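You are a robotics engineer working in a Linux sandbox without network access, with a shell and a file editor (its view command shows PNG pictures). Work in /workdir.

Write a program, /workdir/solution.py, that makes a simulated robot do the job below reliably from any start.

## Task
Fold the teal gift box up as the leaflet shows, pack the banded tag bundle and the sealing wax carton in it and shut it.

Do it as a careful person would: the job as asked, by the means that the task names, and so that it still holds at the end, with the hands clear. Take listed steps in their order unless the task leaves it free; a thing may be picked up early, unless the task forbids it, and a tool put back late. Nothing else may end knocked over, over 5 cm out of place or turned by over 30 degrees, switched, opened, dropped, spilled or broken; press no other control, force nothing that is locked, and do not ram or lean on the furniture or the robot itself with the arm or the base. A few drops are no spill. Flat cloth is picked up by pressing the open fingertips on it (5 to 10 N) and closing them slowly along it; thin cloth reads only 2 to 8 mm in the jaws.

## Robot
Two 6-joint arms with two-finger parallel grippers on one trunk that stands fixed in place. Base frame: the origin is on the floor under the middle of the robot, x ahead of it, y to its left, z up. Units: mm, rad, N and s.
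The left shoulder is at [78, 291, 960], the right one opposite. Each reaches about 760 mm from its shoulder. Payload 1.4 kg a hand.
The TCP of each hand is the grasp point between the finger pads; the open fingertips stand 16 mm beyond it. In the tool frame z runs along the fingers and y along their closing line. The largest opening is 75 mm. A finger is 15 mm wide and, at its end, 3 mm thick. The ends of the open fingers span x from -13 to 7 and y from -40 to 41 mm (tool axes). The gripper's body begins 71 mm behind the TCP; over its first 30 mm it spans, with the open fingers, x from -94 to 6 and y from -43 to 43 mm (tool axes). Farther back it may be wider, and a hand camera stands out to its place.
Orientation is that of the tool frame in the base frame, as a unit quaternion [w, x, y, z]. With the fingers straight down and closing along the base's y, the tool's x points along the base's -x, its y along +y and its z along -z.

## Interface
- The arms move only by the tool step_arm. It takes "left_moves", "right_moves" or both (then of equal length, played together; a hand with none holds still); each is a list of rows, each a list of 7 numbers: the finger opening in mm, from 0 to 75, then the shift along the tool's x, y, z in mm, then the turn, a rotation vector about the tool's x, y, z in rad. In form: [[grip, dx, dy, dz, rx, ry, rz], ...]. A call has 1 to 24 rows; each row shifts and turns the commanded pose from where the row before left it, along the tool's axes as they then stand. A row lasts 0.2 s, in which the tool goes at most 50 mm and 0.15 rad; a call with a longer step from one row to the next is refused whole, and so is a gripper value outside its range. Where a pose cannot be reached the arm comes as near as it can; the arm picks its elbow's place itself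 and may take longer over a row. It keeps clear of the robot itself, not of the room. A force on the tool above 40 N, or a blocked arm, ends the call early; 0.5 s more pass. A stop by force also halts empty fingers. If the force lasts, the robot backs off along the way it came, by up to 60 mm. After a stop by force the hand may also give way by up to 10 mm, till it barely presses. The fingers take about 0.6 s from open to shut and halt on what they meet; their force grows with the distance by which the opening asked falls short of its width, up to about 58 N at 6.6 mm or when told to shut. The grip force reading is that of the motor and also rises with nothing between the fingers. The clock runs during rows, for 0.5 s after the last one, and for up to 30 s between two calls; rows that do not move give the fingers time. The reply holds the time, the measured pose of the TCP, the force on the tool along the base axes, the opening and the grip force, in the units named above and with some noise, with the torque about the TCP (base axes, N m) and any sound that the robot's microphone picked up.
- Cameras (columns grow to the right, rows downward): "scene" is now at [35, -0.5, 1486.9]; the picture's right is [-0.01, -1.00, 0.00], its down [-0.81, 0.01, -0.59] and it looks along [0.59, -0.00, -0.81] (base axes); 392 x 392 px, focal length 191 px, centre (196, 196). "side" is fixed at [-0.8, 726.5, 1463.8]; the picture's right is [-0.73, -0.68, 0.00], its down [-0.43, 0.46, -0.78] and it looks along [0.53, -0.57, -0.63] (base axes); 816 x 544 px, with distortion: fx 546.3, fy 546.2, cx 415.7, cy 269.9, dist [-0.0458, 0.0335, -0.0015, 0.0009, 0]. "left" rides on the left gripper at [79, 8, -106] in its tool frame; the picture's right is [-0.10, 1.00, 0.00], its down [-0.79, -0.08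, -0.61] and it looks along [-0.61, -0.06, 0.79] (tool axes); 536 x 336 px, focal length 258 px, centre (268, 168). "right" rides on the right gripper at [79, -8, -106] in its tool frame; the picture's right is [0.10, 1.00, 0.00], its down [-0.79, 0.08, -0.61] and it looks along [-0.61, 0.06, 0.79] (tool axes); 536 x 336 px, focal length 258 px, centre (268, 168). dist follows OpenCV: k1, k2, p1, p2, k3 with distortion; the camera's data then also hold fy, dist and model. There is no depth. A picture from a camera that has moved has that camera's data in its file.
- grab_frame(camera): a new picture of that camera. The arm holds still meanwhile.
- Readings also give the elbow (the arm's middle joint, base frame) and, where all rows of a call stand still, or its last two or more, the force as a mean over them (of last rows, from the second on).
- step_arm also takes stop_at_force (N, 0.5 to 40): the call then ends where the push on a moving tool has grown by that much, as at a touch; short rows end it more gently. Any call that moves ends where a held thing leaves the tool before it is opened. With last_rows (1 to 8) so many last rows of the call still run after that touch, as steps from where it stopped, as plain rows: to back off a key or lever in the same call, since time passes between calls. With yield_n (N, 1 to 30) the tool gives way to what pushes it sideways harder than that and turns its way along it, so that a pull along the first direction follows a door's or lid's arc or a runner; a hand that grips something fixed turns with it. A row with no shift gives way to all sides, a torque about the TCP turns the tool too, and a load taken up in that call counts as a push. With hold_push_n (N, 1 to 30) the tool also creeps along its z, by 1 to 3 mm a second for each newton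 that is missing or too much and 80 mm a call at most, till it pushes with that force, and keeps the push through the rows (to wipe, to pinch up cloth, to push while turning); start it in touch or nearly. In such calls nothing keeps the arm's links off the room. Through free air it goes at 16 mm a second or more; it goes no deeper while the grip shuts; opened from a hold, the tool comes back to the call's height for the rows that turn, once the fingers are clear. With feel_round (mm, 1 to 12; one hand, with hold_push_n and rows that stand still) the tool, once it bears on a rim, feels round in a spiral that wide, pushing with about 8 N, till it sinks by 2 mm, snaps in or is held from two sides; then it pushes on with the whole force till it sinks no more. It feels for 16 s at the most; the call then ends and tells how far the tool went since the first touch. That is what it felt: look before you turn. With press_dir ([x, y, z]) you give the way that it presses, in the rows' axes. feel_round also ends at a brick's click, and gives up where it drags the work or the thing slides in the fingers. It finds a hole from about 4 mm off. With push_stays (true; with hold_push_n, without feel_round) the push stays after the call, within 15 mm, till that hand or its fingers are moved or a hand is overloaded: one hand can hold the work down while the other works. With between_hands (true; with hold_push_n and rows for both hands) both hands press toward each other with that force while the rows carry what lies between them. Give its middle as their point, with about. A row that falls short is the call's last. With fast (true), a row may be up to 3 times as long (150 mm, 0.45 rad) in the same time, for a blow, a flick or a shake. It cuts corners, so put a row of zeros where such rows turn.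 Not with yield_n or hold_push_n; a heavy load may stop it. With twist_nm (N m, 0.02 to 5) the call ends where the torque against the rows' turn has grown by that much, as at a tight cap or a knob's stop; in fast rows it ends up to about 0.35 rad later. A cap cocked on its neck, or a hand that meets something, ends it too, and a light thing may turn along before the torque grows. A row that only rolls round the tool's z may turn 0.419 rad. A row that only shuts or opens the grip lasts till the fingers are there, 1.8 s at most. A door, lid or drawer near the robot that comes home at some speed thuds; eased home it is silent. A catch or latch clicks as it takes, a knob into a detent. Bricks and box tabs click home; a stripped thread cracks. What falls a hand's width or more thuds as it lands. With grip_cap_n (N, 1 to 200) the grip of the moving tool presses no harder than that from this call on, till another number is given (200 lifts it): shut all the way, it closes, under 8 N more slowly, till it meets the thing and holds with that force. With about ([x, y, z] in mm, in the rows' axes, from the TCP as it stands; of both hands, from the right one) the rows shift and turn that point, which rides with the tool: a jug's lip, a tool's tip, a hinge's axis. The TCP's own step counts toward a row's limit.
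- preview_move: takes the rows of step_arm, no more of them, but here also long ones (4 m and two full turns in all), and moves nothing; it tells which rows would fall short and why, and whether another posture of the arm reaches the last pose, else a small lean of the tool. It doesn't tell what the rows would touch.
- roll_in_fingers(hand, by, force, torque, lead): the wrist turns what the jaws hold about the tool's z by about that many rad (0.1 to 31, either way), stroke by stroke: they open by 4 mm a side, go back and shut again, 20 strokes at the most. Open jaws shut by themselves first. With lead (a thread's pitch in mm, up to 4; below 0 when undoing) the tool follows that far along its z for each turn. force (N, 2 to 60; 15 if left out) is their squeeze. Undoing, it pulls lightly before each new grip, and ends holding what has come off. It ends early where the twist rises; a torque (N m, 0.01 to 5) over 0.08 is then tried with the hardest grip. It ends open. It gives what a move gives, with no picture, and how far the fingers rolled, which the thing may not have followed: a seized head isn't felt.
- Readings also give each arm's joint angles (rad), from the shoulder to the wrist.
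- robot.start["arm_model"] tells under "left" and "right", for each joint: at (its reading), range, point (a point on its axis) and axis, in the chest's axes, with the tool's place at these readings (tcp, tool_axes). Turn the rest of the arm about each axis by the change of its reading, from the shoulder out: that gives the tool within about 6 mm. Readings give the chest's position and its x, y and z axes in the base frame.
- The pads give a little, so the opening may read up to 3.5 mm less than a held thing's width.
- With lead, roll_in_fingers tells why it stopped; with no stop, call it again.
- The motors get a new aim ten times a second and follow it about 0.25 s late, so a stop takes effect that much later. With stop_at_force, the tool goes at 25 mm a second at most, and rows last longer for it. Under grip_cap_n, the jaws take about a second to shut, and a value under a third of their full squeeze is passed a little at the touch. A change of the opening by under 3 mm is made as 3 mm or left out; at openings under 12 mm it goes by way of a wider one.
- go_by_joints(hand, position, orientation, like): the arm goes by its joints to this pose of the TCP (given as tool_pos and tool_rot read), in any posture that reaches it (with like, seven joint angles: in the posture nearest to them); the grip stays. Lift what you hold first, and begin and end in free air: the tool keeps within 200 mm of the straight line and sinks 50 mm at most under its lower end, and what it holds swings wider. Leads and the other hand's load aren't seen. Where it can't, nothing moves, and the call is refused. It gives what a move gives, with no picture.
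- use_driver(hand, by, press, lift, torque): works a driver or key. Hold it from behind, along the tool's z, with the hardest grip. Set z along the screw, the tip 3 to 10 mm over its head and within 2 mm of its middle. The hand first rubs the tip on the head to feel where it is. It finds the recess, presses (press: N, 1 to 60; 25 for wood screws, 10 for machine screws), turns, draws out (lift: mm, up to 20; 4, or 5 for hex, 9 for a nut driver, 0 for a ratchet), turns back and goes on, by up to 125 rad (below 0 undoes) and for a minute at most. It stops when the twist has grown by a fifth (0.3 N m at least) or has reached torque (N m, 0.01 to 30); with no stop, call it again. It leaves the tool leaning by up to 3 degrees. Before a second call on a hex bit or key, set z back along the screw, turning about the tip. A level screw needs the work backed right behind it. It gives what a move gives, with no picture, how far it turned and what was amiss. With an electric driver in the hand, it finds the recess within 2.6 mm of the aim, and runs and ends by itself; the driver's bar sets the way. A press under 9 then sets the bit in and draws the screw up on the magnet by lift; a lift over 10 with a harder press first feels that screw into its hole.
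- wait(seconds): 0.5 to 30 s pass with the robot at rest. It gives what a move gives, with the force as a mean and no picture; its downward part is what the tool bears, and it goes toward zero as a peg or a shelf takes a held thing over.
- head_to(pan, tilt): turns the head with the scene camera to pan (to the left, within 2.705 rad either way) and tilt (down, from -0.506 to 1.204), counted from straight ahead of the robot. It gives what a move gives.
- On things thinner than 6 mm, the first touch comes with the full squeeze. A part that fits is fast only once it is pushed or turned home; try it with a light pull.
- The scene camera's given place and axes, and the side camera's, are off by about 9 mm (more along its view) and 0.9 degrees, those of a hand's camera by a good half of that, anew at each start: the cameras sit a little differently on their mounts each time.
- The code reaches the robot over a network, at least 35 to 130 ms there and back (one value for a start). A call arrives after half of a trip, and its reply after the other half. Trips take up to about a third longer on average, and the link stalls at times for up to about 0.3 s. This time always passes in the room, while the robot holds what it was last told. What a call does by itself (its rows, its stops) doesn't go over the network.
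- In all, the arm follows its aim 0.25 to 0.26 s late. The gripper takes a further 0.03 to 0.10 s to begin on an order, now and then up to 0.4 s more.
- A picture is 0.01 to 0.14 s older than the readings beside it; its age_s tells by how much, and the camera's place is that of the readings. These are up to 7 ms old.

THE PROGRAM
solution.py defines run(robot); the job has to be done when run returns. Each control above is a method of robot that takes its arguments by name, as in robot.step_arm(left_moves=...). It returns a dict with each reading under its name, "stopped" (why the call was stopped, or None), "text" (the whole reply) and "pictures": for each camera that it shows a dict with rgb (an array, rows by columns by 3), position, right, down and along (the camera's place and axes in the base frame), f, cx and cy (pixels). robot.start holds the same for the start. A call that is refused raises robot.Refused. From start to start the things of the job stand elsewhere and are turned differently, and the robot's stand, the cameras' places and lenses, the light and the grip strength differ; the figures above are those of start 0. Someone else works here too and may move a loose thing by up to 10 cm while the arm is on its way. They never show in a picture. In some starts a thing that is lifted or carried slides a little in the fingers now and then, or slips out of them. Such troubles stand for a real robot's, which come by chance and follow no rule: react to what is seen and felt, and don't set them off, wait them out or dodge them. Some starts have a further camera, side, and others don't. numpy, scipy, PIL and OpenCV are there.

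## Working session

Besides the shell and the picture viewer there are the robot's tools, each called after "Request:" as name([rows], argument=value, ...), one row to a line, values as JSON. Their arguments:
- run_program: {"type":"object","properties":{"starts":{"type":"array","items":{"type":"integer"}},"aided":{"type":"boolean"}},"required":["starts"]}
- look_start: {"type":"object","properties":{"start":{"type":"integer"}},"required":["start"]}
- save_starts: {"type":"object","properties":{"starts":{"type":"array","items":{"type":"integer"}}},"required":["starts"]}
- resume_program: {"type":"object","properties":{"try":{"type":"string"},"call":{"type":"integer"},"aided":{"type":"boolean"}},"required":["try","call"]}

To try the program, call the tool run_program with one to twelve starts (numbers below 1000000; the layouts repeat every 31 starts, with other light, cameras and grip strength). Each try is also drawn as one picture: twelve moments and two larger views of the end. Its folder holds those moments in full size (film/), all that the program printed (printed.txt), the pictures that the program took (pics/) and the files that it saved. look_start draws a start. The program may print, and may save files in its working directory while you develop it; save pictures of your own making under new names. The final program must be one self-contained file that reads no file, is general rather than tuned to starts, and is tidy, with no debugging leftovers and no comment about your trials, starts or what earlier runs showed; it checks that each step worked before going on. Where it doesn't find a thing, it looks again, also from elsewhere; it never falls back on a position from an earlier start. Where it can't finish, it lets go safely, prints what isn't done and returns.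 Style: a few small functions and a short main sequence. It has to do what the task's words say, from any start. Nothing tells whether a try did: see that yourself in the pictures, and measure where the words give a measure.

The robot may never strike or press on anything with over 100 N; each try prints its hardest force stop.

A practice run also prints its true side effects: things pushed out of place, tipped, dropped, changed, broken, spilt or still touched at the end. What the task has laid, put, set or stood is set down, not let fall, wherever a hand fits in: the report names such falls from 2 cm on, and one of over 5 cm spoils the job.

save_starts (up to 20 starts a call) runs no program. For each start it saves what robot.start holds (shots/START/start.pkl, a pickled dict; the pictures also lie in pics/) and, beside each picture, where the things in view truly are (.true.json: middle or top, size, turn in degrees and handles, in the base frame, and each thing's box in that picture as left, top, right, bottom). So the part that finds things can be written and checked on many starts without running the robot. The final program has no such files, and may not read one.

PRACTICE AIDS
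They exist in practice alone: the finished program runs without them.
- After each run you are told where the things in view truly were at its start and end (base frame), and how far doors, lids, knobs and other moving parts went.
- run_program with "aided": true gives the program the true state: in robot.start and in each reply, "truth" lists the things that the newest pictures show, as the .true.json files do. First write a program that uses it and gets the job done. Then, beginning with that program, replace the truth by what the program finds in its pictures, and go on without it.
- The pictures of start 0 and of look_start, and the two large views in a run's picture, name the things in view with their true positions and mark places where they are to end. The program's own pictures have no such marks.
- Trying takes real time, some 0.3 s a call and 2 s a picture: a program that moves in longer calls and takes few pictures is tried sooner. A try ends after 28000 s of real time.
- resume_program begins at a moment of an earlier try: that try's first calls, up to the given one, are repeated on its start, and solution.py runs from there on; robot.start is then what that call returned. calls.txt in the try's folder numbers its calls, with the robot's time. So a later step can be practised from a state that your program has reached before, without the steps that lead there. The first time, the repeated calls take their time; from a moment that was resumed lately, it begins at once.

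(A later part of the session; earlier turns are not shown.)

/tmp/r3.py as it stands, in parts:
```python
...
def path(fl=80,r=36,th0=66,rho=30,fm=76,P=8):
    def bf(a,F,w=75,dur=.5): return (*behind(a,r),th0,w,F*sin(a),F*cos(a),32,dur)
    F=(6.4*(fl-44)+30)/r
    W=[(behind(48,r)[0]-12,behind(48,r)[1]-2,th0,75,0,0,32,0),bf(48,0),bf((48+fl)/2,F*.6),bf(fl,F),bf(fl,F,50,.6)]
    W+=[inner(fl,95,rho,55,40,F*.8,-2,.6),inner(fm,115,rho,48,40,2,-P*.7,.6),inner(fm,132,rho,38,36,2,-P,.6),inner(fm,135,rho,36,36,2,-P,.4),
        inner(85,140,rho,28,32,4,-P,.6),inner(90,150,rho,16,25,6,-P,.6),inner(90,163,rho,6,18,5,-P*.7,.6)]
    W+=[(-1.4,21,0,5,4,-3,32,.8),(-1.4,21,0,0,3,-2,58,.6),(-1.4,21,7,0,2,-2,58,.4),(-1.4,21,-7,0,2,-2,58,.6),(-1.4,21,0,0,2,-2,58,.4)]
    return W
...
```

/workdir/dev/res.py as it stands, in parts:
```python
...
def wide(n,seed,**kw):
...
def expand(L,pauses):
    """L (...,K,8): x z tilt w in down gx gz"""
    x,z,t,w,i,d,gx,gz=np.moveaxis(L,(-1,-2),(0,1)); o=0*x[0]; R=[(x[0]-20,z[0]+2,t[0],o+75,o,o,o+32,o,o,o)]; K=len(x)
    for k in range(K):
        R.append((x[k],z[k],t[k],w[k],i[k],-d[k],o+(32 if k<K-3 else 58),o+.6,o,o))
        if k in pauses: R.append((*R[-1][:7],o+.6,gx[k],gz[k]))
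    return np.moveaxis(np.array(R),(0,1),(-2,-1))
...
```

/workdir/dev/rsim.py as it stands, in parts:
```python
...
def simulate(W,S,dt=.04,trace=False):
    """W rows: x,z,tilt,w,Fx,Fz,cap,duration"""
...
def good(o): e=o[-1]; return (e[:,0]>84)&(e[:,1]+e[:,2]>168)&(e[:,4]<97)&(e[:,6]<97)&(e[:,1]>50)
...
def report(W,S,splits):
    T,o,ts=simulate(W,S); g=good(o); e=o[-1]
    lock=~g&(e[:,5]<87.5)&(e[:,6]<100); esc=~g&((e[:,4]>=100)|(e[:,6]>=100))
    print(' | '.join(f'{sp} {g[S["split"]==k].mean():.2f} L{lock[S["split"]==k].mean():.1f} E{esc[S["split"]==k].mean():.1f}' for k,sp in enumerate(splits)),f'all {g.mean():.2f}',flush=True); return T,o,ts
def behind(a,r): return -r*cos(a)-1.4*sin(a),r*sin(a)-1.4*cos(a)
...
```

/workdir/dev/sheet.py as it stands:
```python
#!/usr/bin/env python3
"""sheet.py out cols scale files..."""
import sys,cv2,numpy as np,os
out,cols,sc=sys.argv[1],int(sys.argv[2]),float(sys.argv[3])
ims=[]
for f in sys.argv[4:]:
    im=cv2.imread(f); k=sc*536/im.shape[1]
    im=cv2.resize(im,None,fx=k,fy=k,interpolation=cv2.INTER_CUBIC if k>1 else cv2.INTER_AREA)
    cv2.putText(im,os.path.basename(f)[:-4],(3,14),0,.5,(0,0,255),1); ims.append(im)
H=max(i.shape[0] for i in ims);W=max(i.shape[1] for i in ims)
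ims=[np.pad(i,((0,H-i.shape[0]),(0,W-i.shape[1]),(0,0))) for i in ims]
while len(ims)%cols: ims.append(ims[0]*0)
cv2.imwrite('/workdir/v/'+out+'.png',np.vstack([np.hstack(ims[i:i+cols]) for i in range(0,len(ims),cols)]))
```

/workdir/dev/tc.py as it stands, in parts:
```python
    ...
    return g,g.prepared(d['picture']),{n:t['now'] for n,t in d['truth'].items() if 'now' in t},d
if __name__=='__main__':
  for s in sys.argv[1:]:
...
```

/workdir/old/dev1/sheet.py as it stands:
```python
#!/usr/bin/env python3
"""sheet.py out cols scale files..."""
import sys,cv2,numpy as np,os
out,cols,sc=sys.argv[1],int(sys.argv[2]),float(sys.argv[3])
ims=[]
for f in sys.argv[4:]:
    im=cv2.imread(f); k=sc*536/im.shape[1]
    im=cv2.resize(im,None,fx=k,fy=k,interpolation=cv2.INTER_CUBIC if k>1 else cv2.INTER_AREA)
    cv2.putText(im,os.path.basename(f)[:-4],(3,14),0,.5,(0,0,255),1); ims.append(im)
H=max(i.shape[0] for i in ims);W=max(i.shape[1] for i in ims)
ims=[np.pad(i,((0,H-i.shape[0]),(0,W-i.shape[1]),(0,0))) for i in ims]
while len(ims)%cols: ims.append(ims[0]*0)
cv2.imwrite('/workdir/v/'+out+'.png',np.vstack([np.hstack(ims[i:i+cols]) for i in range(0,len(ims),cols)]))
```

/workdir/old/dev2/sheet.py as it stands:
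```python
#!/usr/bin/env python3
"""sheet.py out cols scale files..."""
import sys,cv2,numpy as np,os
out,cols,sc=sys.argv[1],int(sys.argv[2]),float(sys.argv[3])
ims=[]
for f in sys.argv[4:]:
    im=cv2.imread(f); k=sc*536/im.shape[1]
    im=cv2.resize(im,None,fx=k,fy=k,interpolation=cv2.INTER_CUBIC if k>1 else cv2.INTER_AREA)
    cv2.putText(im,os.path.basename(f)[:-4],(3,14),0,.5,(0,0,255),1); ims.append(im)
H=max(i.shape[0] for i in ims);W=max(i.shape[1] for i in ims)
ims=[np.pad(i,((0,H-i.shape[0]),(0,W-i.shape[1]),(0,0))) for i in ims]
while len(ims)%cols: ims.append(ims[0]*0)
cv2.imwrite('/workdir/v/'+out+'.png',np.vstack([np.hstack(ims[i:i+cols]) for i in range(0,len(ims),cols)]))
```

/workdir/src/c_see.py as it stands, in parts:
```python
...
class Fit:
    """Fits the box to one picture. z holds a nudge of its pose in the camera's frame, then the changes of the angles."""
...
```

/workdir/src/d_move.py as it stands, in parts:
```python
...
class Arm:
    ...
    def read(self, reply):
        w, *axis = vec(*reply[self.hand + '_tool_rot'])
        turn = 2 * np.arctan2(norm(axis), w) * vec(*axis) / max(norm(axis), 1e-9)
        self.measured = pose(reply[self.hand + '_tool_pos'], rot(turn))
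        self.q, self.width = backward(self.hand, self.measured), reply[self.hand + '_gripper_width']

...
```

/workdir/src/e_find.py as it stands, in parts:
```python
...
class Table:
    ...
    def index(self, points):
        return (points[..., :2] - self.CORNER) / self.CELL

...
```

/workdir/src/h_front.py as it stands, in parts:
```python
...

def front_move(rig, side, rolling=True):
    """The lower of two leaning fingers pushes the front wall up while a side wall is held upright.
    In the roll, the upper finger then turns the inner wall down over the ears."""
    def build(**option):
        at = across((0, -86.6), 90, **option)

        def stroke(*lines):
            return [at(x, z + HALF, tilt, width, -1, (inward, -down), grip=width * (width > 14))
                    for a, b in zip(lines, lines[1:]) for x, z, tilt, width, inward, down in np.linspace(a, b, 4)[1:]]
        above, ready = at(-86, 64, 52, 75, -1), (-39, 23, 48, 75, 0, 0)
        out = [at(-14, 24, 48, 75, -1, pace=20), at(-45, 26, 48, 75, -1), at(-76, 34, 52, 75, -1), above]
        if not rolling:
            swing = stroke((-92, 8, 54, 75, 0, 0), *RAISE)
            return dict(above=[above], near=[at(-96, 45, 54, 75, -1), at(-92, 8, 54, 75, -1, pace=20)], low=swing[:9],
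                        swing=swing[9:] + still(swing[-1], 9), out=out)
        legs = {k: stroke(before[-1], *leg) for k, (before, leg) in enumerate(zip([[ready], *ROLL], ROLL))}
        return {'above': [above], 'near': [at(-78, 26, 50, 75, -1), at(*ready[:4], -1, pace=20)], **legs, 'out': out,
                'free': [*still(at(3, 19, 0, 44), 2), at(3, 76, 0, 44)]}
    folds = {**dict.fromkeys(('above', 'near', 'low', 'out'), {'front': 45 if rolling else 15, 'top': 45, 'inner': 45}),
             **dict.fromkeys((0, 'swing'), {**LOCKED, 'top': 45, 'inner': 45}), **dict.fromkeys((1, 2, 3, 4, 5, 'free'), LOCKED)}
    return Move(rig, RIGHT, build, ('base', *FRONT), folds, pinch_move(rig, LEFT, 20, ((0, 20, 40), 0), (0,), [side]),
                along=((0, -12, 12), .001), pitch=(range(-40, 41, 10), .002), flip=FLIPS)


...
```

Request:
resume_program(try="053_start9", call=418, aided=true)

```text
start 9: the program ran to its end; ended at 852 s after 32 calls; force stops 0; side effects: none; picture: runs/057_start9/film.png
truly, at the start (base frame, mm): teal gift box middle [402.0, 113.0, 751.0], turned 22.0 degrees; banded tag bundle middle [328.0, -292.0, 764.0], turned -4.0 degrees; teal gift box inside top [402.0, 114.0, 753.0], turned 22.0 degrees; sealing wax carton middle [341.0, -193.0, 764.0], turned -11.0 degrees; teal gift box lid flap middle [281.0, 411.0, 751.0], turned to 0.0 degrees (shut 90.0, open 0.0); teal gift box lid middle [320.0, 316.0, 751.0], turned to 0.0 degrees (shut 90.0, open 0.0); small order board middle [334.0, -242.0, 753.0], turned -7.0 degrees; teal gift box left front ear middle [334.0, -37.0, 751.0], turned to -0.0 degrees (shut 90.0, open 0.0); teal gift box right lid wing middle [420.0, 360.0, 751.0], turned to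 0.0 degrees (shut 90.0, open 0.0); teal gift box left lid wing middle [217.0, 278.0, 751.0], turned to 0.0 degrees (shut 90.0, open 0.0); teal gift box inner wall middle [466.0, -44.0, 751.0], turned to -0.0 degrees (shut 90.0, open 0.0); teal gift box wall top middle [455.0, -18.0, 751.0], turned to -0.0 degrees (shut 90.0, open 0.0); teal gift box front wall middle [444.0, 9.0, 751.0], turned to -0.0 degrees (shut 90.0, open 0.0); teal gift box left side middle [291.0, 68.0, 751.0], turned to 0.0 degrees (shut 90.0, open 0.0); teal gift box back wall middle [360.0, 217.0, 751.0], turned to -0.0 degrees (shut 90.0, open 0.0); teal gift box right back ear middle [471.0, 261.0, 751.0], turned to 0.0 degrees (shut 90.0, open 0.0)
truly, at the end (base frame, mm): teal gift box middle [326.0, -13.0, 751.0], turned -5.0 degrees; banded tag bundle middle [330.0, -45.0, 761.0], turned -5.0 degrees; teal gift box inside top [326.0, -11.0, 753.0], turned -5.0 degrees; sealing wax carton middle [334.0, 22.0, 761.0], turned -5.0 degrees; small order board middle [333.0, -254.0, 753.0], turned -7.0 degrees; teal gift box wall top middle [320.0, -96.0, 803.0], turned to 88.8 degrees (shut 90.0, open 0.0); teal gift box front wall middle [319.0, -99.0, 777.0], turned to 89.4 degrees (shut 90.0, open 0.0); teal gift box inner wall middle [320.0, -92.0, 778.0], turned to 90.4 degrees (shut 90.0, open 0.0); teal gift box lid flap middle [320.0, -88.0, 775.0], turned to 86.7 degrees (shut 90.0, open 0.0)
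truly, parts that move: teal gift box lid flap turns from 90 (shut) to 0 (open) degrees: 0 at the start, 0 to 94 on the way, 86.7 at the end; teal gift box lid turns from 90 (shut) to 0 (open) degrees: 0 at the start, -0.7 to 93.3 on the way, 93.3 at the end; teal gift box left front ear turns from 90 (shut) to 0 (open) degrees: -0 at the start, -0 to -0 on the way, -0 at the end; teal gift box right lid wing turns from 90 (shut) to 0 (open) degrees: 0 at the start, 0 to 93.6 on the way, 92.2 at the end; teal gift box left lid wing turns from 90 (shut) to 0 (open) degrees: 0 at the start, 0 to 91.7 on the way, 90.2 at the end; teal gift box inner wall turns from 90 (shut) to 0 (open) degrees: -0 at the start, -0 to 90.4 on the way, 90.4 at the end; teal gift box wall top turns from 90 (shut) to 0 (open) degrees: -0 at the start, -0 to 89 on the way, 88.8 at the end; teal gift box front wall turns from 90 (shut) to 0 (open) degrees: -0 at the start, -0 to 89.5 on the way, 89.4 at the end
real 231 sim 852
```

```bash
cd /workdir; cut -c1-170 runs/057_start9/log.txt; python3 dev/sheet.py a 4 .8 runs/057_start9/d4*.jpg runs/057_start9/fit44*.jpg runs/057_start9/fit45*.jpg; echo OLD; cat /tmp/te_old.txt; echo NEW; cat /tmp/te_new.txt
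```

```text
== shut
== lift_lid
418 794s MARK lift_lid flap=61 nfe=90 fw=94 nw=92 inner=90 top=89 front=89 near=89 back=20 fbe=86 nbe=89 ffe=90 far=90
== lower_lid
  > sweep_move l pi0 fl1 s0.14 c0.00 pair0.14
  > backstop r fl1 le45 to0 s0.14 c0.00 pair0.00
422 801s look l 105/129 d[0 1 -1]   | 
425 806s   r above+down+hold e[-0 0 -1] g66/0   
426 806s look l 88/114 d[-1 -0 -0]   | 
429 813s   l above+near+swing e[-4 -6 -1] g72/0  h[-1 0 -1] lid=8 back=90 fbe=90 nbe=90
431 816s   l fold+hold e[-3 -2 4] g54/1  h[-1 -1 -2] lid=58
432 818s MARK lower_lid lid=60
  > tuck_move r fl0 pi0 s0.11 c0.03 pair0.11
435 821s look r 71/127 d[2 4 -0] E[-5 3 -0] W fbe:85/90 | 
437 828s   r above+bend e[1 -4 -2] g0/41  h[0 -0 -4] flap=94 lid=74 back=85
439 830s   r down e[2 6 1] g0/41  h[-0 2 -8] lid=88 back=87
442 838s   r over+home e[-2 -8 -8] g0/41  h[1 4 -8] flap=87 lid=93 back=90
448 849s look s 156/194 d[-14 -2 -0] E[-5 2 0]  | box[326 -13 -5] bundle[330 -45 761 -5] carton[334 22 761 -5]
448 849s MARK shut 
OLD
23 294 l WRONG 18,95 > 10,127 / 17,87 [] True
23 300 l WRONG 30,127 > 17,182 / 18,87 [] True
23 304 l True 17,182 > 21,84 / 18,87 [] True
23 326 r True 49,92 > 15,86 / 12,87 [] True
23 339 r True 49,92 > 15,85 / 12,87 [] True
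23 352 r True 49,92 > 20,93 / 15,95 [] True
23 378 r True 49,92 > 16,93 / 12,95 [] True
23 391 r True 49,92 > 17,92 / 14,95 [] True
23 404 r True 49,92 > 16,92 / 12,95 [] True
23 430 r True 49,92 > 15,93 / 12,95 [] True
23 443 r True 49,92 > 14,93 / 12,95 [] True
23 456 r True 49,92 > 15,92 / 12,95 [] True
25 308 r True 49,92 > 22,97 / 23,96 [] True
25 322 r True 49,92 > 13,95 / 15,96 [] True
25 337 r WRONG 27,92 > 25,146 / 23,96 ['far front ear'] True
25 349 r WRONG 49,92 > 21,152 / 15,95 [] True
25 362 r WRONG 49,92 > 25,169 / 14,95 ['far front ear'] True
25 375 r WRONG 49,92 > 26,155 / 14,95 [] True
25 400 l True 22,122 > 9,93 / 15,95 [] True
25 416 r True 49,92 > 14,97 / 14,95 [] True
27 232 l True -0,89 > -0,62 / -0,61 ['far'] True
27 246 l True 25,102 > 19,85 / 17,86 [] True
27 268 r True 49,92 > 16,91 / 13,89 [] True
27 282 r True 49,92 > 22,88 / 22,90 [] True
27 295 r True 49,92 > 18,87 / 17,89 [] True
27 310 r True 49,92 > 24,88 / 23,90 [] True
27 337 r True 49,92 > 20,90 / 17,89 [] True
27 401 r True 49,92 > 41,82 / 40,85 [] True
21 204 l WRONG 0,89 > 0,89 / -0,71 [] False
21 208 l WRONG 0,89 > 0,87 / -0,71 [] False
21 234 r True 49,92 > 16,76 / 14,71 [] True
21 249 r True 49,92 > 15,76 / 14,71 [] True
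21 263 r True 49,92 > 16,75 / 15,70 [] True
21 277 r True 49,92 > 16,75 / 15,70 [] True
21 304 r True 49,92 > 18,74 / 16,70 [] True
21 320 r True 49,92 > 16,75 / 14,70 [] True
21 335 r True 49,92 > 19,67 / 16,70 [] True
21 350 r True 49,92 > 12,74 / 12,70 [] True
21 375 r True 49,92 > 12,73 / 11,70 [] True
14 238 l True 21,93 > 17,86 / 17,89 [] True
14 264 r True 49,92 > 15,95 / 13,94 [] True
14 290 r True 49,92 > 17,93 / 13,94 [] True
14 305 r True 49,92 > 16,91 / 13,94 [] True
14 334 r True 49,92 > 17,89 / 14,94 [] True
14 348 r True 49,92 > 18,94 / 14,94 [] True
14 362 r True 49,92 > 17,92 / 14,94 [] True
14 376 r True 49,92 > 16,92 / 14,94 [] True
14 398 r True 49,92 > 16,91 / 14,94 [] True
6 249 l WRONG -0,89 > 8,66 / 0,73 [] True
6 284 r True 49,92 > 14,97 / 17,93 [] True
6 298 r True 49,92 > 7,75 / 10,72 [] True
6 313 l WRONG 22,79 > 25,76 / 25,93 [] False
6 319 l WRONG 25,76 > 24,76 / 25,93 [] False
6 322 r True 24,76 > 24,94 / 25,93 [] True
6 355 r True 90,180 > 51,109 / 51,109 [] True
6 377 r True 90,180 > 53,109 / 52,110 [] True
6 431 l True 46,122 > 44,116 / 52,108 ['near'] True
6 442 r True 44,114 > 50,110 / 50,108 [] True
1 214 l True 0,89 > 1,98 / 0,94 [] True
1 235 r WRONG 49,92 > 21,127 / 21,94 ['far front ear'] True
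1 249 r WRONG 49,92 > 20,168 / 16,94 ['far front ear'] True
1 263 r WRONG 49,92 > 19,170 / 16,94 ['far front ear'] True
1 277 r WRONG 49,92 > 20,169 / 16,94 ['far front ear'] True
1 291 r WRONG 49,92 > 20,168 / 16,94 ['far front ear'] True
1 305 r WRONG 49,92 > 21,147 / 16,94 ['far front ear'] True
1 319 r WRONG 49,92 > 22,154 / 16,94 ['far front ear'] True
3 230 r WRONG 49,92 > 19,171 / 15,89 ['far front ear'] True
3 270 r WRONG 49,92 > 26,168 / 24,89 ['far front ear'] True
3 283 r WRONG 49,92 > 27,167 / 24,89 ['far front ear'] True
3 297 r True 49,92 > 19,87 / 17,89 [] True
3 311 r True 49,92 > 24,88 / 23,89 [] True
3 325 r True 49,92 > 18,89 / 17,89 [] True
3 338 r True 49,92 > 18,88 / 17,89 [] True
3 351 r True 49,92 > 18,87 / 17,89 [] True
7 227 r WRONG 49,92 > 18,151 / 14,90 ['near front ear'] True
7 241 r WRONG 49,92 > 19,171 / 14,92 ['far front ear'] True
8 179 l True 0,89 > 0,97 / 0,98 [] True
8 210 r True 49,92 > 8,101 / 10,98 [] True
8 238 r WRONG 49,92 > 20,154 / 15,97 ['far front ear'] True
8 251 r WRONG 49,92 > 23,171 / 14,97 ['far front ear'] True
8 279 r WRONG 49,92 > 38,123 / 14,98 [] False
8 312 r WRONG 49,92 > 38,139 / 9,91 ['far front ear'] True
8 335 r WRONG 49,92 > 44,90 / 9,66 [] False
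8 339 r WRONG 44,90 > 41,89 / 9,66 [] False
8 357 r WRONG 49,92 > 45,95 / 11,67 [] False
8 361 r WRONG 45,95 > 64,103 / 11,67 [] True
8 380 r WRONG 49,92 > 42,128 / 9,84 [] True
10 188 l True 0,89 > 0,83 / -0,81 [] True
10 227 r True 49,92 > 10,96 / 13,92 [] True
10 252 r True 49,92 > 23,95 / 25,93 [] True
10 267 r True 49,92 > 14,95 / 16,92 [] True
10 281 r True 49,92 > 15,93 / 15,92 [] True
10 295 r True 49,92 > 12,93 / 14,92 [] True
10 310 r True 49,92 > 13,94 / 14,93 [] True
10 326 r True 49,92 > 12,94 / 14,92 [] True
10 340 r True 49,92 > 12,94 / 14,92 [] True
10 356 r True 49,92 > 13,93 / 14,92 [] True
11 292 r WRONG 49,92 > 16,171 / 15,92 ['far front ear'] True
11 305 r WRONG 49,92 > 21,167 / 19,92 ['far front ear'] True
11 320 r WRONG 49,92 > 19,136 / 14,92 [] True
11 334 r WRONG 49,92 > 22,169 / 20,92 ['far front ear'] True
272 wrong 36 lost 6 1.7
NEW
23 294 l WRONG 18,95 > 8,129 / 17,87 [] True
23 300 l True 30,127 > 18,87 / 18,87 [] True
23 304 l True 17,182 > 18,86 / 18,87 [] True
23 326 r True 49,92 > 15,86 / 12,87 [] True
23 339 r True 49,92 > 15,85 / 12,87 [] True
23 352 r True 49,92 > 20,93 / 15,95 [] True
23 378 r True 49,92 > 16,93 / 12,95 [] True
23 391 r True 49,92 > 18,92 / 14,95 [] True
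23 404 r True 49,92 > 15,92 / 12,95 [] True
23 430 r True 49,92 > 15,93 / 12,95 [] True
23 443 r True 49,92 > 15,93 / 12,95 [] True
23 456 r True 49,92 > 15,92 / 12,95 [] True
25 308 r True 49,92 > 22,97 / 23,96 [] True
25 322 r True 49,92 > 14,98 / 15,96 [] True
25 324 r True 13,95 > 13,95 / 15,96 ['far front ear'] True
25 335 r True 49,92 > 22,97 / 23,96 [] True
25 337 r True 27,92 > 22,97 / 23,96 [] True
25 349 r True 49,92 > 17,94 / 15,95 [] True
25 362 r True 49,92 > 19,93 / 14,95 [] True
25 375 r WRONG 49,92 > 27,110 / 14,95 [] True
25 400 l True 22,122 > 14,96 / 15,95 [] True
25 405 r True 9,93 > 12,98 / 15,95 [] True
25 416 r True 49,92 > 13,96 / 14,95 [] True
27 232 l True -0,89 > -0,62 / -0,61 ['far'] True
27 236 l True -0,89 > -0,89 / 0,90 ['far front ear'] True
27 242 l True 18,90 > 19,85 / 17,86 [] True
27 246 l True 25,102 > 19,85 / 17,86 [] True
27 268 r True 49,92 > 16,92 / 13,89 [] True
27 282 r True 49,92 > 22,89 / 22,90 [] True
27 295 r True 49,92 > 18,88 / 17,89 [] True
27 310 r True 49,92 > 24,88 / 23,90 [] True
27 337 r True 49,92 > 19,87 / 17,89 [] True
21 204 l WRONG 0,89 > 0,89 / -0,71 [] False
21 208 l WRONG 0,89 > 0,87 / -0,71 [] False
21 234 r True 49,92 > 16,76 / 14,71 [] True
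21 249 r True 49,92 > 15,76 / 14,71 [] True
21 263 r True 49,92 > 17,74 / 15,70 [] True
21 277 r True 49,92 > 16,75 / 15,70 [] True
21 304 r True 49,92 > 18,74 / 16,70 [] True
21 320 r True 49,92 > 16,75 / 14,70 [] True
21 335 r True 49,92 > 18,74 / 16,70 [] True
21 350 r True 49,92 > 12,75 / 12,70 [] True
21 375 r True 49,92 > 12,74 / 11,70 [] True
14 238 l WRONG 21,93 > 38,61 / 17,89 [] True
14 264 r True 49,92 > 16,95 / 13,94 [] True
14 290 r True 49,92 > 16,94 / 13,94 [] True
14 305 r True 49,92 > 17,93 / 13,94 [] True
14 322 r True 25,92 > 23,91 / 20,94 [] True
14 334 r True 49,92 > 17,91 / 14,94 [] True
14 348 r True 49,92 > 18,94 / 14,94 [] True
14 362 r True 49,92 > 17,93 / 14,94 [] True
14 376 r True 49,92 > 18,94 / 14,94 [] True
14 398 r True 49,92 > 17,95 / 14,94 [] True
6 249 l True -0,89 > 7,67 / 0,73 [] True
6 253 l True 8,89 > 7,85 / 0,92 ['far front ear'] True
6 274 r True 19,90 > 14,97 / 17,92 [] True
6 284 r True 49,92 > 13,98 / 17,93 [] True
6 298 r True 49,92 > 6,76 / 10,72 [] True
6 309 l True 26,75 > 18,100 / 25,93 [] True
6 313 l WRONG 22,79 > 25,76 / 25,93 [] False
6 319 l WRONG 25,76 > 24,76 / 25,93 [] False
6 322 r True 24,76 > 23,92 / 25,93 [] True
6 355 r True 90,180 > 51,108 / 51,109 [] True
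6 377 r True 90,180 > 52,109 / 52,110 [] True
6 431 l True 46,122 > 44,116 / 52,108 ['near'] True
6 442 r True 44,114 > 50,109 / 50,108 [] True
1 214 l True 0,89 > 1,100 / 0,94 [] True
1 235 r True 49,92 > 22,93 / 21,94 [] True
1 249 r True 49,92 > 19,96 / 16,94 [] True
1 263 r True 49,92 > 20,99 / 16,94 [] True
1 277 r True 49,92 > 21,98 / 16,94 [] True
1 291 r True 49,92 > 19,98 / 16,94 [] True
1 305 r True 49,92 > 20,97 / 16,94 [] True
1 319 r True 49,92 > 20,98 / 16,94 [] True
3 230 r True 49,92 > 17,88 / 15,89 [] True
3 270 r True 49,92 > 26,87 / 24,89 [] True
3 283 r True 49,92 > 26,88 / 24,89 [] True
3 297 r True 49,92 > 22,91 / 17,89 [] True
3 311 r True 49,92 > 24,88 / 23,89 [] True
3 325 r True 49,92 > 23,94 / 17,89 [] True
3 338 r True 49,92 > 18,89 / 17,89 [] True
3 351 r True 49,92 > 18,89 / 17,89 [] True
7 227 r True 49,92 > 16,89 / 14,90 [] True
7 241 r True 49,92 > 17,91 / 14,92 [] True
8 210 r True 49,92 > 9,101 / 10,98 [] True
8 226 r True 20,98 > 23,96 / 23,96 [] True
8 238 r True 49,92 > 18,95 / 15,97 [] True
8 251 r True 49,92 > 21,98 / 14,97 [] True
8 279 r WRONG 49,92 > 38,123 / 14,98 [] False
8 312 r WRONG 49,92 > 39,117 / 9,91 [] True
8 335 r WRONG 49,92 > 67,102 / 9,66 [] True
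8 339 r WRONG 44,90 > 38,111 / 9,66 [] True
8 357 r WRONG 49,92 > 64,106 / 11,67 [] True
8 361 r WRONG 45,95 > 64,104 / 11,67 [] True
8 380 r WRONG 49,92 > 62,104 / 9,84 [] True
10 188 l False 0,89 > 0,89 / -0,81 ['far front ear'] True
10 227 r True 49,92 > 10,96 / 13,92 [] True
10 252 r True 49,92 > 23,95 / 25,93 [] True
10 267 r True 49,92 > 14,95 / 16,92 [] True
10 281 r True 49,92 > 13,91 / 15,92 [] True
10 295 r True 49,92 > 12,94 / 14,92 [] True
10 310 r True 49,92 > 13,94 / 14,93 [] True
10 326 r True 49,92 > 12,94 / 14,92 [] True
10 340 r True 49,92 > 12,94 / 14,92 [] True
10 356 r True 49,92 > 13,93 / 14,92 [] True
11 292 r True 49,92 > 16,90 / 15,92 [] True
11 305 r True 49,92 > 21,90 / 19,92 [] True
11 320 r True 49,92 > 16,90 / 14,92 [] True
11 334 r True 49,92 > 22,90 / 20,92 [] True
272 wrong 14 lost 8 1.75[ WARN:0@0.042] global loadsave.cpp:275 findDecoder imread_('runs/057_start9/fit45*.jpg'): can't open/read file: check file path/integrity
Traceback (most recent call last):
  File "/workdir/dev/sheet.py", line 7, in <module>
    im=cv2.imread(f); k=sc*536/im.shape[1]
                               ^^^^^^^^
AttributeError: 'NoneType' object has no attribute 'shape'
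```

View /workdir/v/a.png

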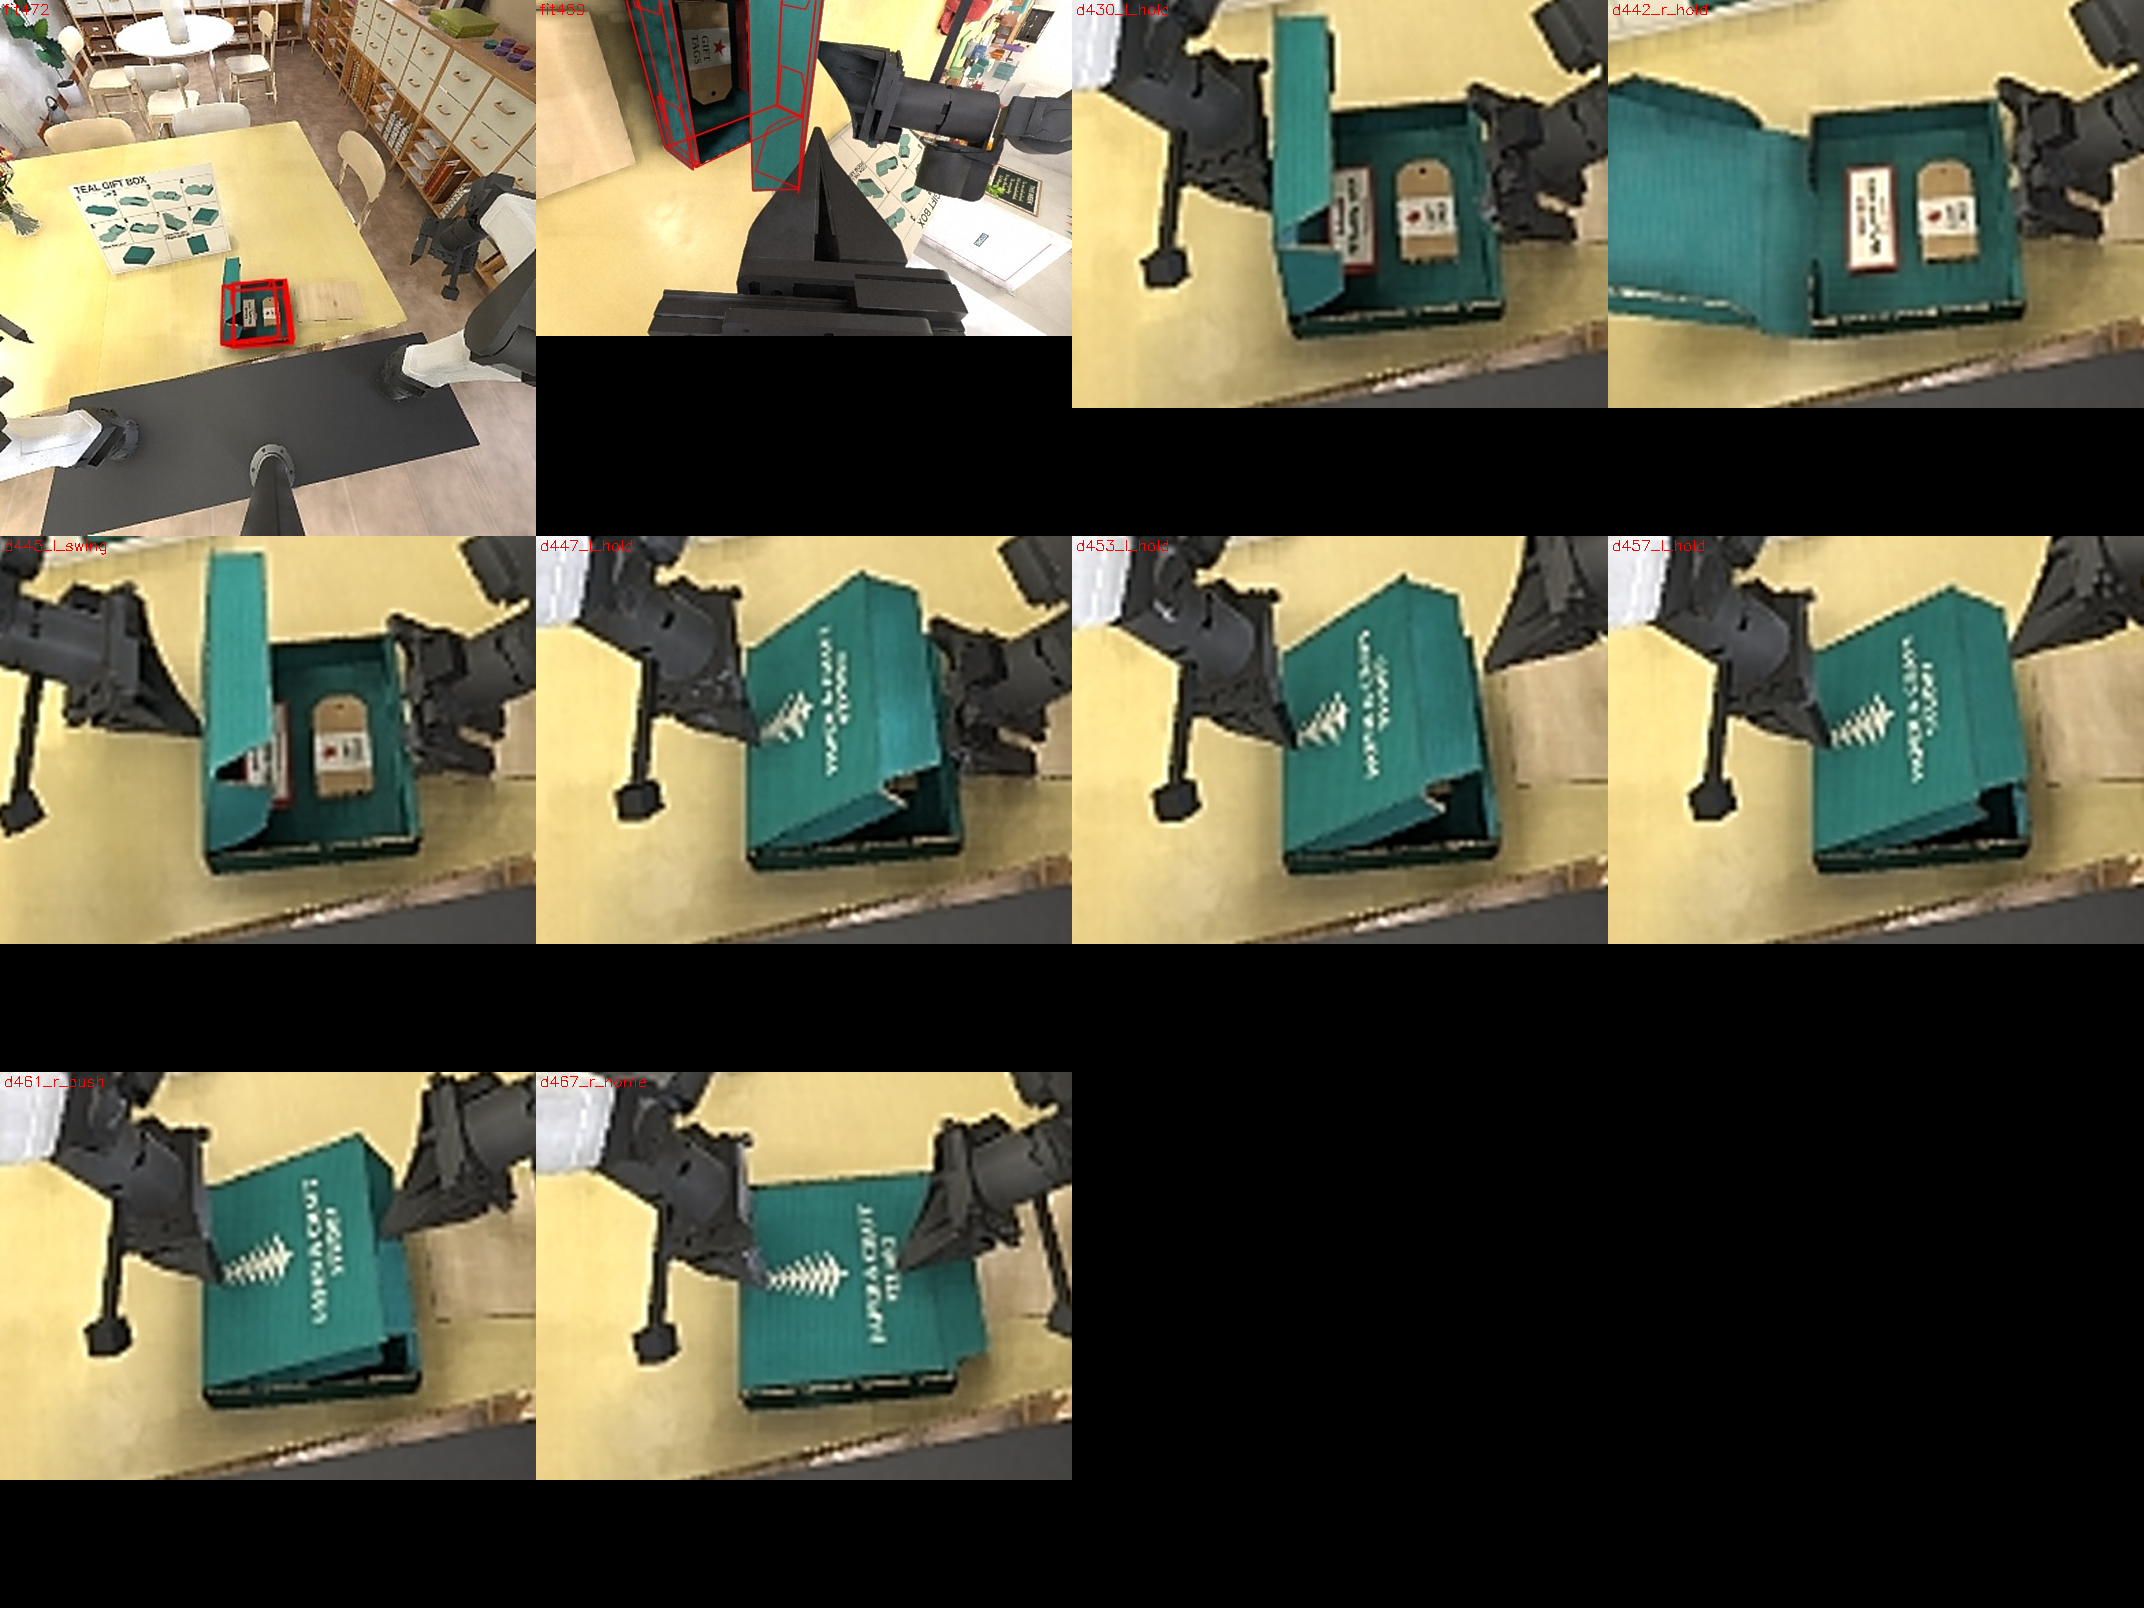

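```bash
cd /workdir
grep -A12 "== roll_over" runs/052_start6/log.txt | cut -c1-160 | grep -E " r [0-5] |MARK roll" | head -30; awk '/== roll_over/{p=1} p' runs/052_start6/log.txt | cut -c1-150 | grep -E "  r [3-5] |MARK roll" | head -24
cat > /tmp/r8.py <<'EOF'
import sys; sys.argv=['x']; sys.path.insert(0,'/workdir/dev'); from res import *
ns={}; s=open('/workdir/src/h_front.py').read(); exec(s[s.index('ROLL = '):s.index('def front_move')],ns)
L=np.array([(*r,.4,.55) for leg in ns['ROLL'] for r in leg],float)
def rep(W,S):
    T,o,ts=simulate(W,S,.05); g=good(o); e=o[-1]
    print(' | '.join(f'{p} {g[S["split"]==k].mean():.2f} t{np.median(e[g&(S["split"]==k),1]) if (g&(S["split"]==k)).any() else 0:.0f}' for k,p in enumerate(sp)),f'all {g.mean():.2f}',flush=True)
if __name__=='__main__':
  for ks in ((.36,2.15),(1,1),(1,2.15)):
    S=wide(210,1); S['k'][:,0]*=ks[0]/.36; S['k'][:,1:3]*=ks[1]/2.15; S['kv']*=4/3; print(ks); rep(expand(L,(2,4,6,8,11)),S)
EOF
time python3 /tmp/r8.py
```

```text
344 689s   r 0 e[-2 -1 3] g75/2  h[1 -2 0] front=73 far=79 nfe=89 ffe=85
346 691s   r 1 e[-1 5 8] g45/2  h[1 -2 0] front=87 inner=92 ffe=89
347 693s   r 2 e[-2 18 9] g42/2  h[1 -2 -0] inner=95
349 695s   r 3 e[-3 21 12] g34/4  h[1 -2 -0] front=90 far=83 top=14 inner=114 ffe=91
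366 731s   r 0 e[-2 3 5] g75/2  h[-1 -3 0] front=86 nfe=102 top=22 inner=75 ffe=89
368 733s   r 1 e[-6 8 6] g46/0  h[-1 -3 0] front=90 nfe=92
369 735s   r 2 e[-7 17 6] g41/3  h[-1 -3 0] front=88 nfe=89 inner=89
388 775s   r 0 e[1 3 5] g75/2  h[1 -2 0] near=91 front=90 nfe=90 top=24 inner=77 ffe=92
390 776s   r 1 e[2 4 5] g46/1  h[3 -2 0] front=88 inner=78 ffe=89
391 778s   r 2 e[-1 14 4] g41/2  h[3 -1 -0] front=86 top=21 inner=92
393 781s   r 3 e[-10 16 -8] g33/1  h[3 -2 0] front=89 far=86 top=35 inner=113
413 826s   r 0 e[3 2 6] g75/0  h[-1 -2 0] front=89 inner=72
415 828s   r 1 e[1 3 8] g44/2  h[-1 -2 -0] nfe=92 top=20 inner=78
416 830s   r 2 e[3 18 12] g39/1  h[3 -1 6] near=81 nfe=89 top=22 inner=86
449 902s   r 0 e[2 3 3] g75/0  h[1 -2 -0] front=90 nfe=90 inner=76 ffe=103
451 904s   r 1 e[5 5 3] g46/1  h[2 -2 -0] front=88 top=26 ffe=89 box[400 135 -29]
452 906s   r 2 e[7 15 1] g41/2  h[1 -1 -0] front=86 inner=88
485 973s   r 0 e[3 3 6] g75/0  h[-1 -2 0] front=88 nfe=105 inner=72 ffe=90
487 976s   r 1 e[-2 6 7] g46/0  h[-1 -2 0] nfe=89 inner=77 box[404 151 -14]
488 978s   r 2 e[-4 16 7] g41/3  h[-1 -1 0] inner=86
349 695s   r 3 e[-3 21 12] g34/4  h[1 -2 -0] front=90 far=83 top=14 inner=114 ffe=91
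350 697s   r 4 e[-1 28 24] g21/27  h[1 -2 -0] far=85 top=27 inner=120
352 700s   r 5 e[-2 24 21] g9/48  h[1 -2 -0] far=88 top=57 inner=122
355 704s MARK roll_over 
371 738s   r 3 e[-6 21 16] g33/2  h[2 -3 4] near=83 top=25 inner=100
372 741s   r 4 e[-3 28 22] g19/25  h[0 -2 -0] near=86 top=40 inner=116
374 744s   r 5 e[-3 22 19] g9/54  h[-0 -0 -0] near=88 front=91 top=58 inner=122
377 748s MARK roll_over 
393 781s   r 3 e[-10 16 -8] g33/1  h[3 -2 0] front=89 far=86 top=35 inner=113
394 784s   r 4 e[-9 19 -3] g15/33  h[3 -2 0] top=46 inner=124
396 786s   r 5 e[-8 16 -10] g9/54  h[5 -2 1] far=88 top=58 inner=121
403 800s MARK roll_over 
418 832s   r 3 e[-14 18 -12] g35/0  h[2 1 -1] near=86 top=37 inner=113
419 835s   r 4 e[-14 14 -10] g16/34  h[-4 -0 -1] top=48 inner=123 box[403 149 2]
421 837s   r 5 e[-19 10 -18] g9/54  h[-2 1 -1] near=88 top=59 inner=120
428 852s MARK roll_over 
454 909s   r 3 e[7 17 -6] g33/1  h[1 -2 -0] front=89 far=86 top=37 inner=107
455 911s   r 4 e[7 16 -1] g15/33  h[3 -4 -0] top=47 inner=123 box[396 129 -32]
457 914s   r 5 e[9 13 -5] g9/54  h[5 -3 0] front=90 far=88 top=59 inner=120 box[401 130 -29]
464 930s MARK roll_over 
490 980s   r 3 e[-2 20 17] g33/2  h[1 -1 4] near=83 top=27 inner=98
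491 984s   r 4 e[0 28 23] g20/22  h[-1 2 0] near=86 top=40 inner=115
493 986s   r 5 e[-0 21 18] g9/54  h[-3 4 -0] near=88 front=91 top=58 inner=121 box[403 150 -12]
496 990s MARK roll_over 
(0.36, 2.15)
(22, 76) 1.00 t60 | (76, 20) 0.70 t92 | (50, 42) 0.83 t82 | (57, 32) 0.90 t87 | (37, 60) 0.97 t73 | (80, 6) 0.10 t96 | (7, 85) 0.70 t55 all 0.74
(1, 1)
(22, 76) 0.60 t60 | (76, 20) 0.63 t83 | (50, 42) 0.43 t76 | (57, 32) 0.50 t77 | (37, 60) 0.57 t62 | (80, 6) 0.13 t85 | (7, 85) 0.17 t59 all 0.43
(1, 2.15)
(22, 76) 0.63 t60 | (76, 20) 0.30 t93 | (50, 42) 0.33 t78 | (57, 32) 0.43 t83 | (37, 60) 0.53 t70 | (80, 6) 0.00 t0 | (7, 85) 0.20 t55 all 0.35
real	0m18.104s
user	0m17.523s
sys	0m0.268s
```

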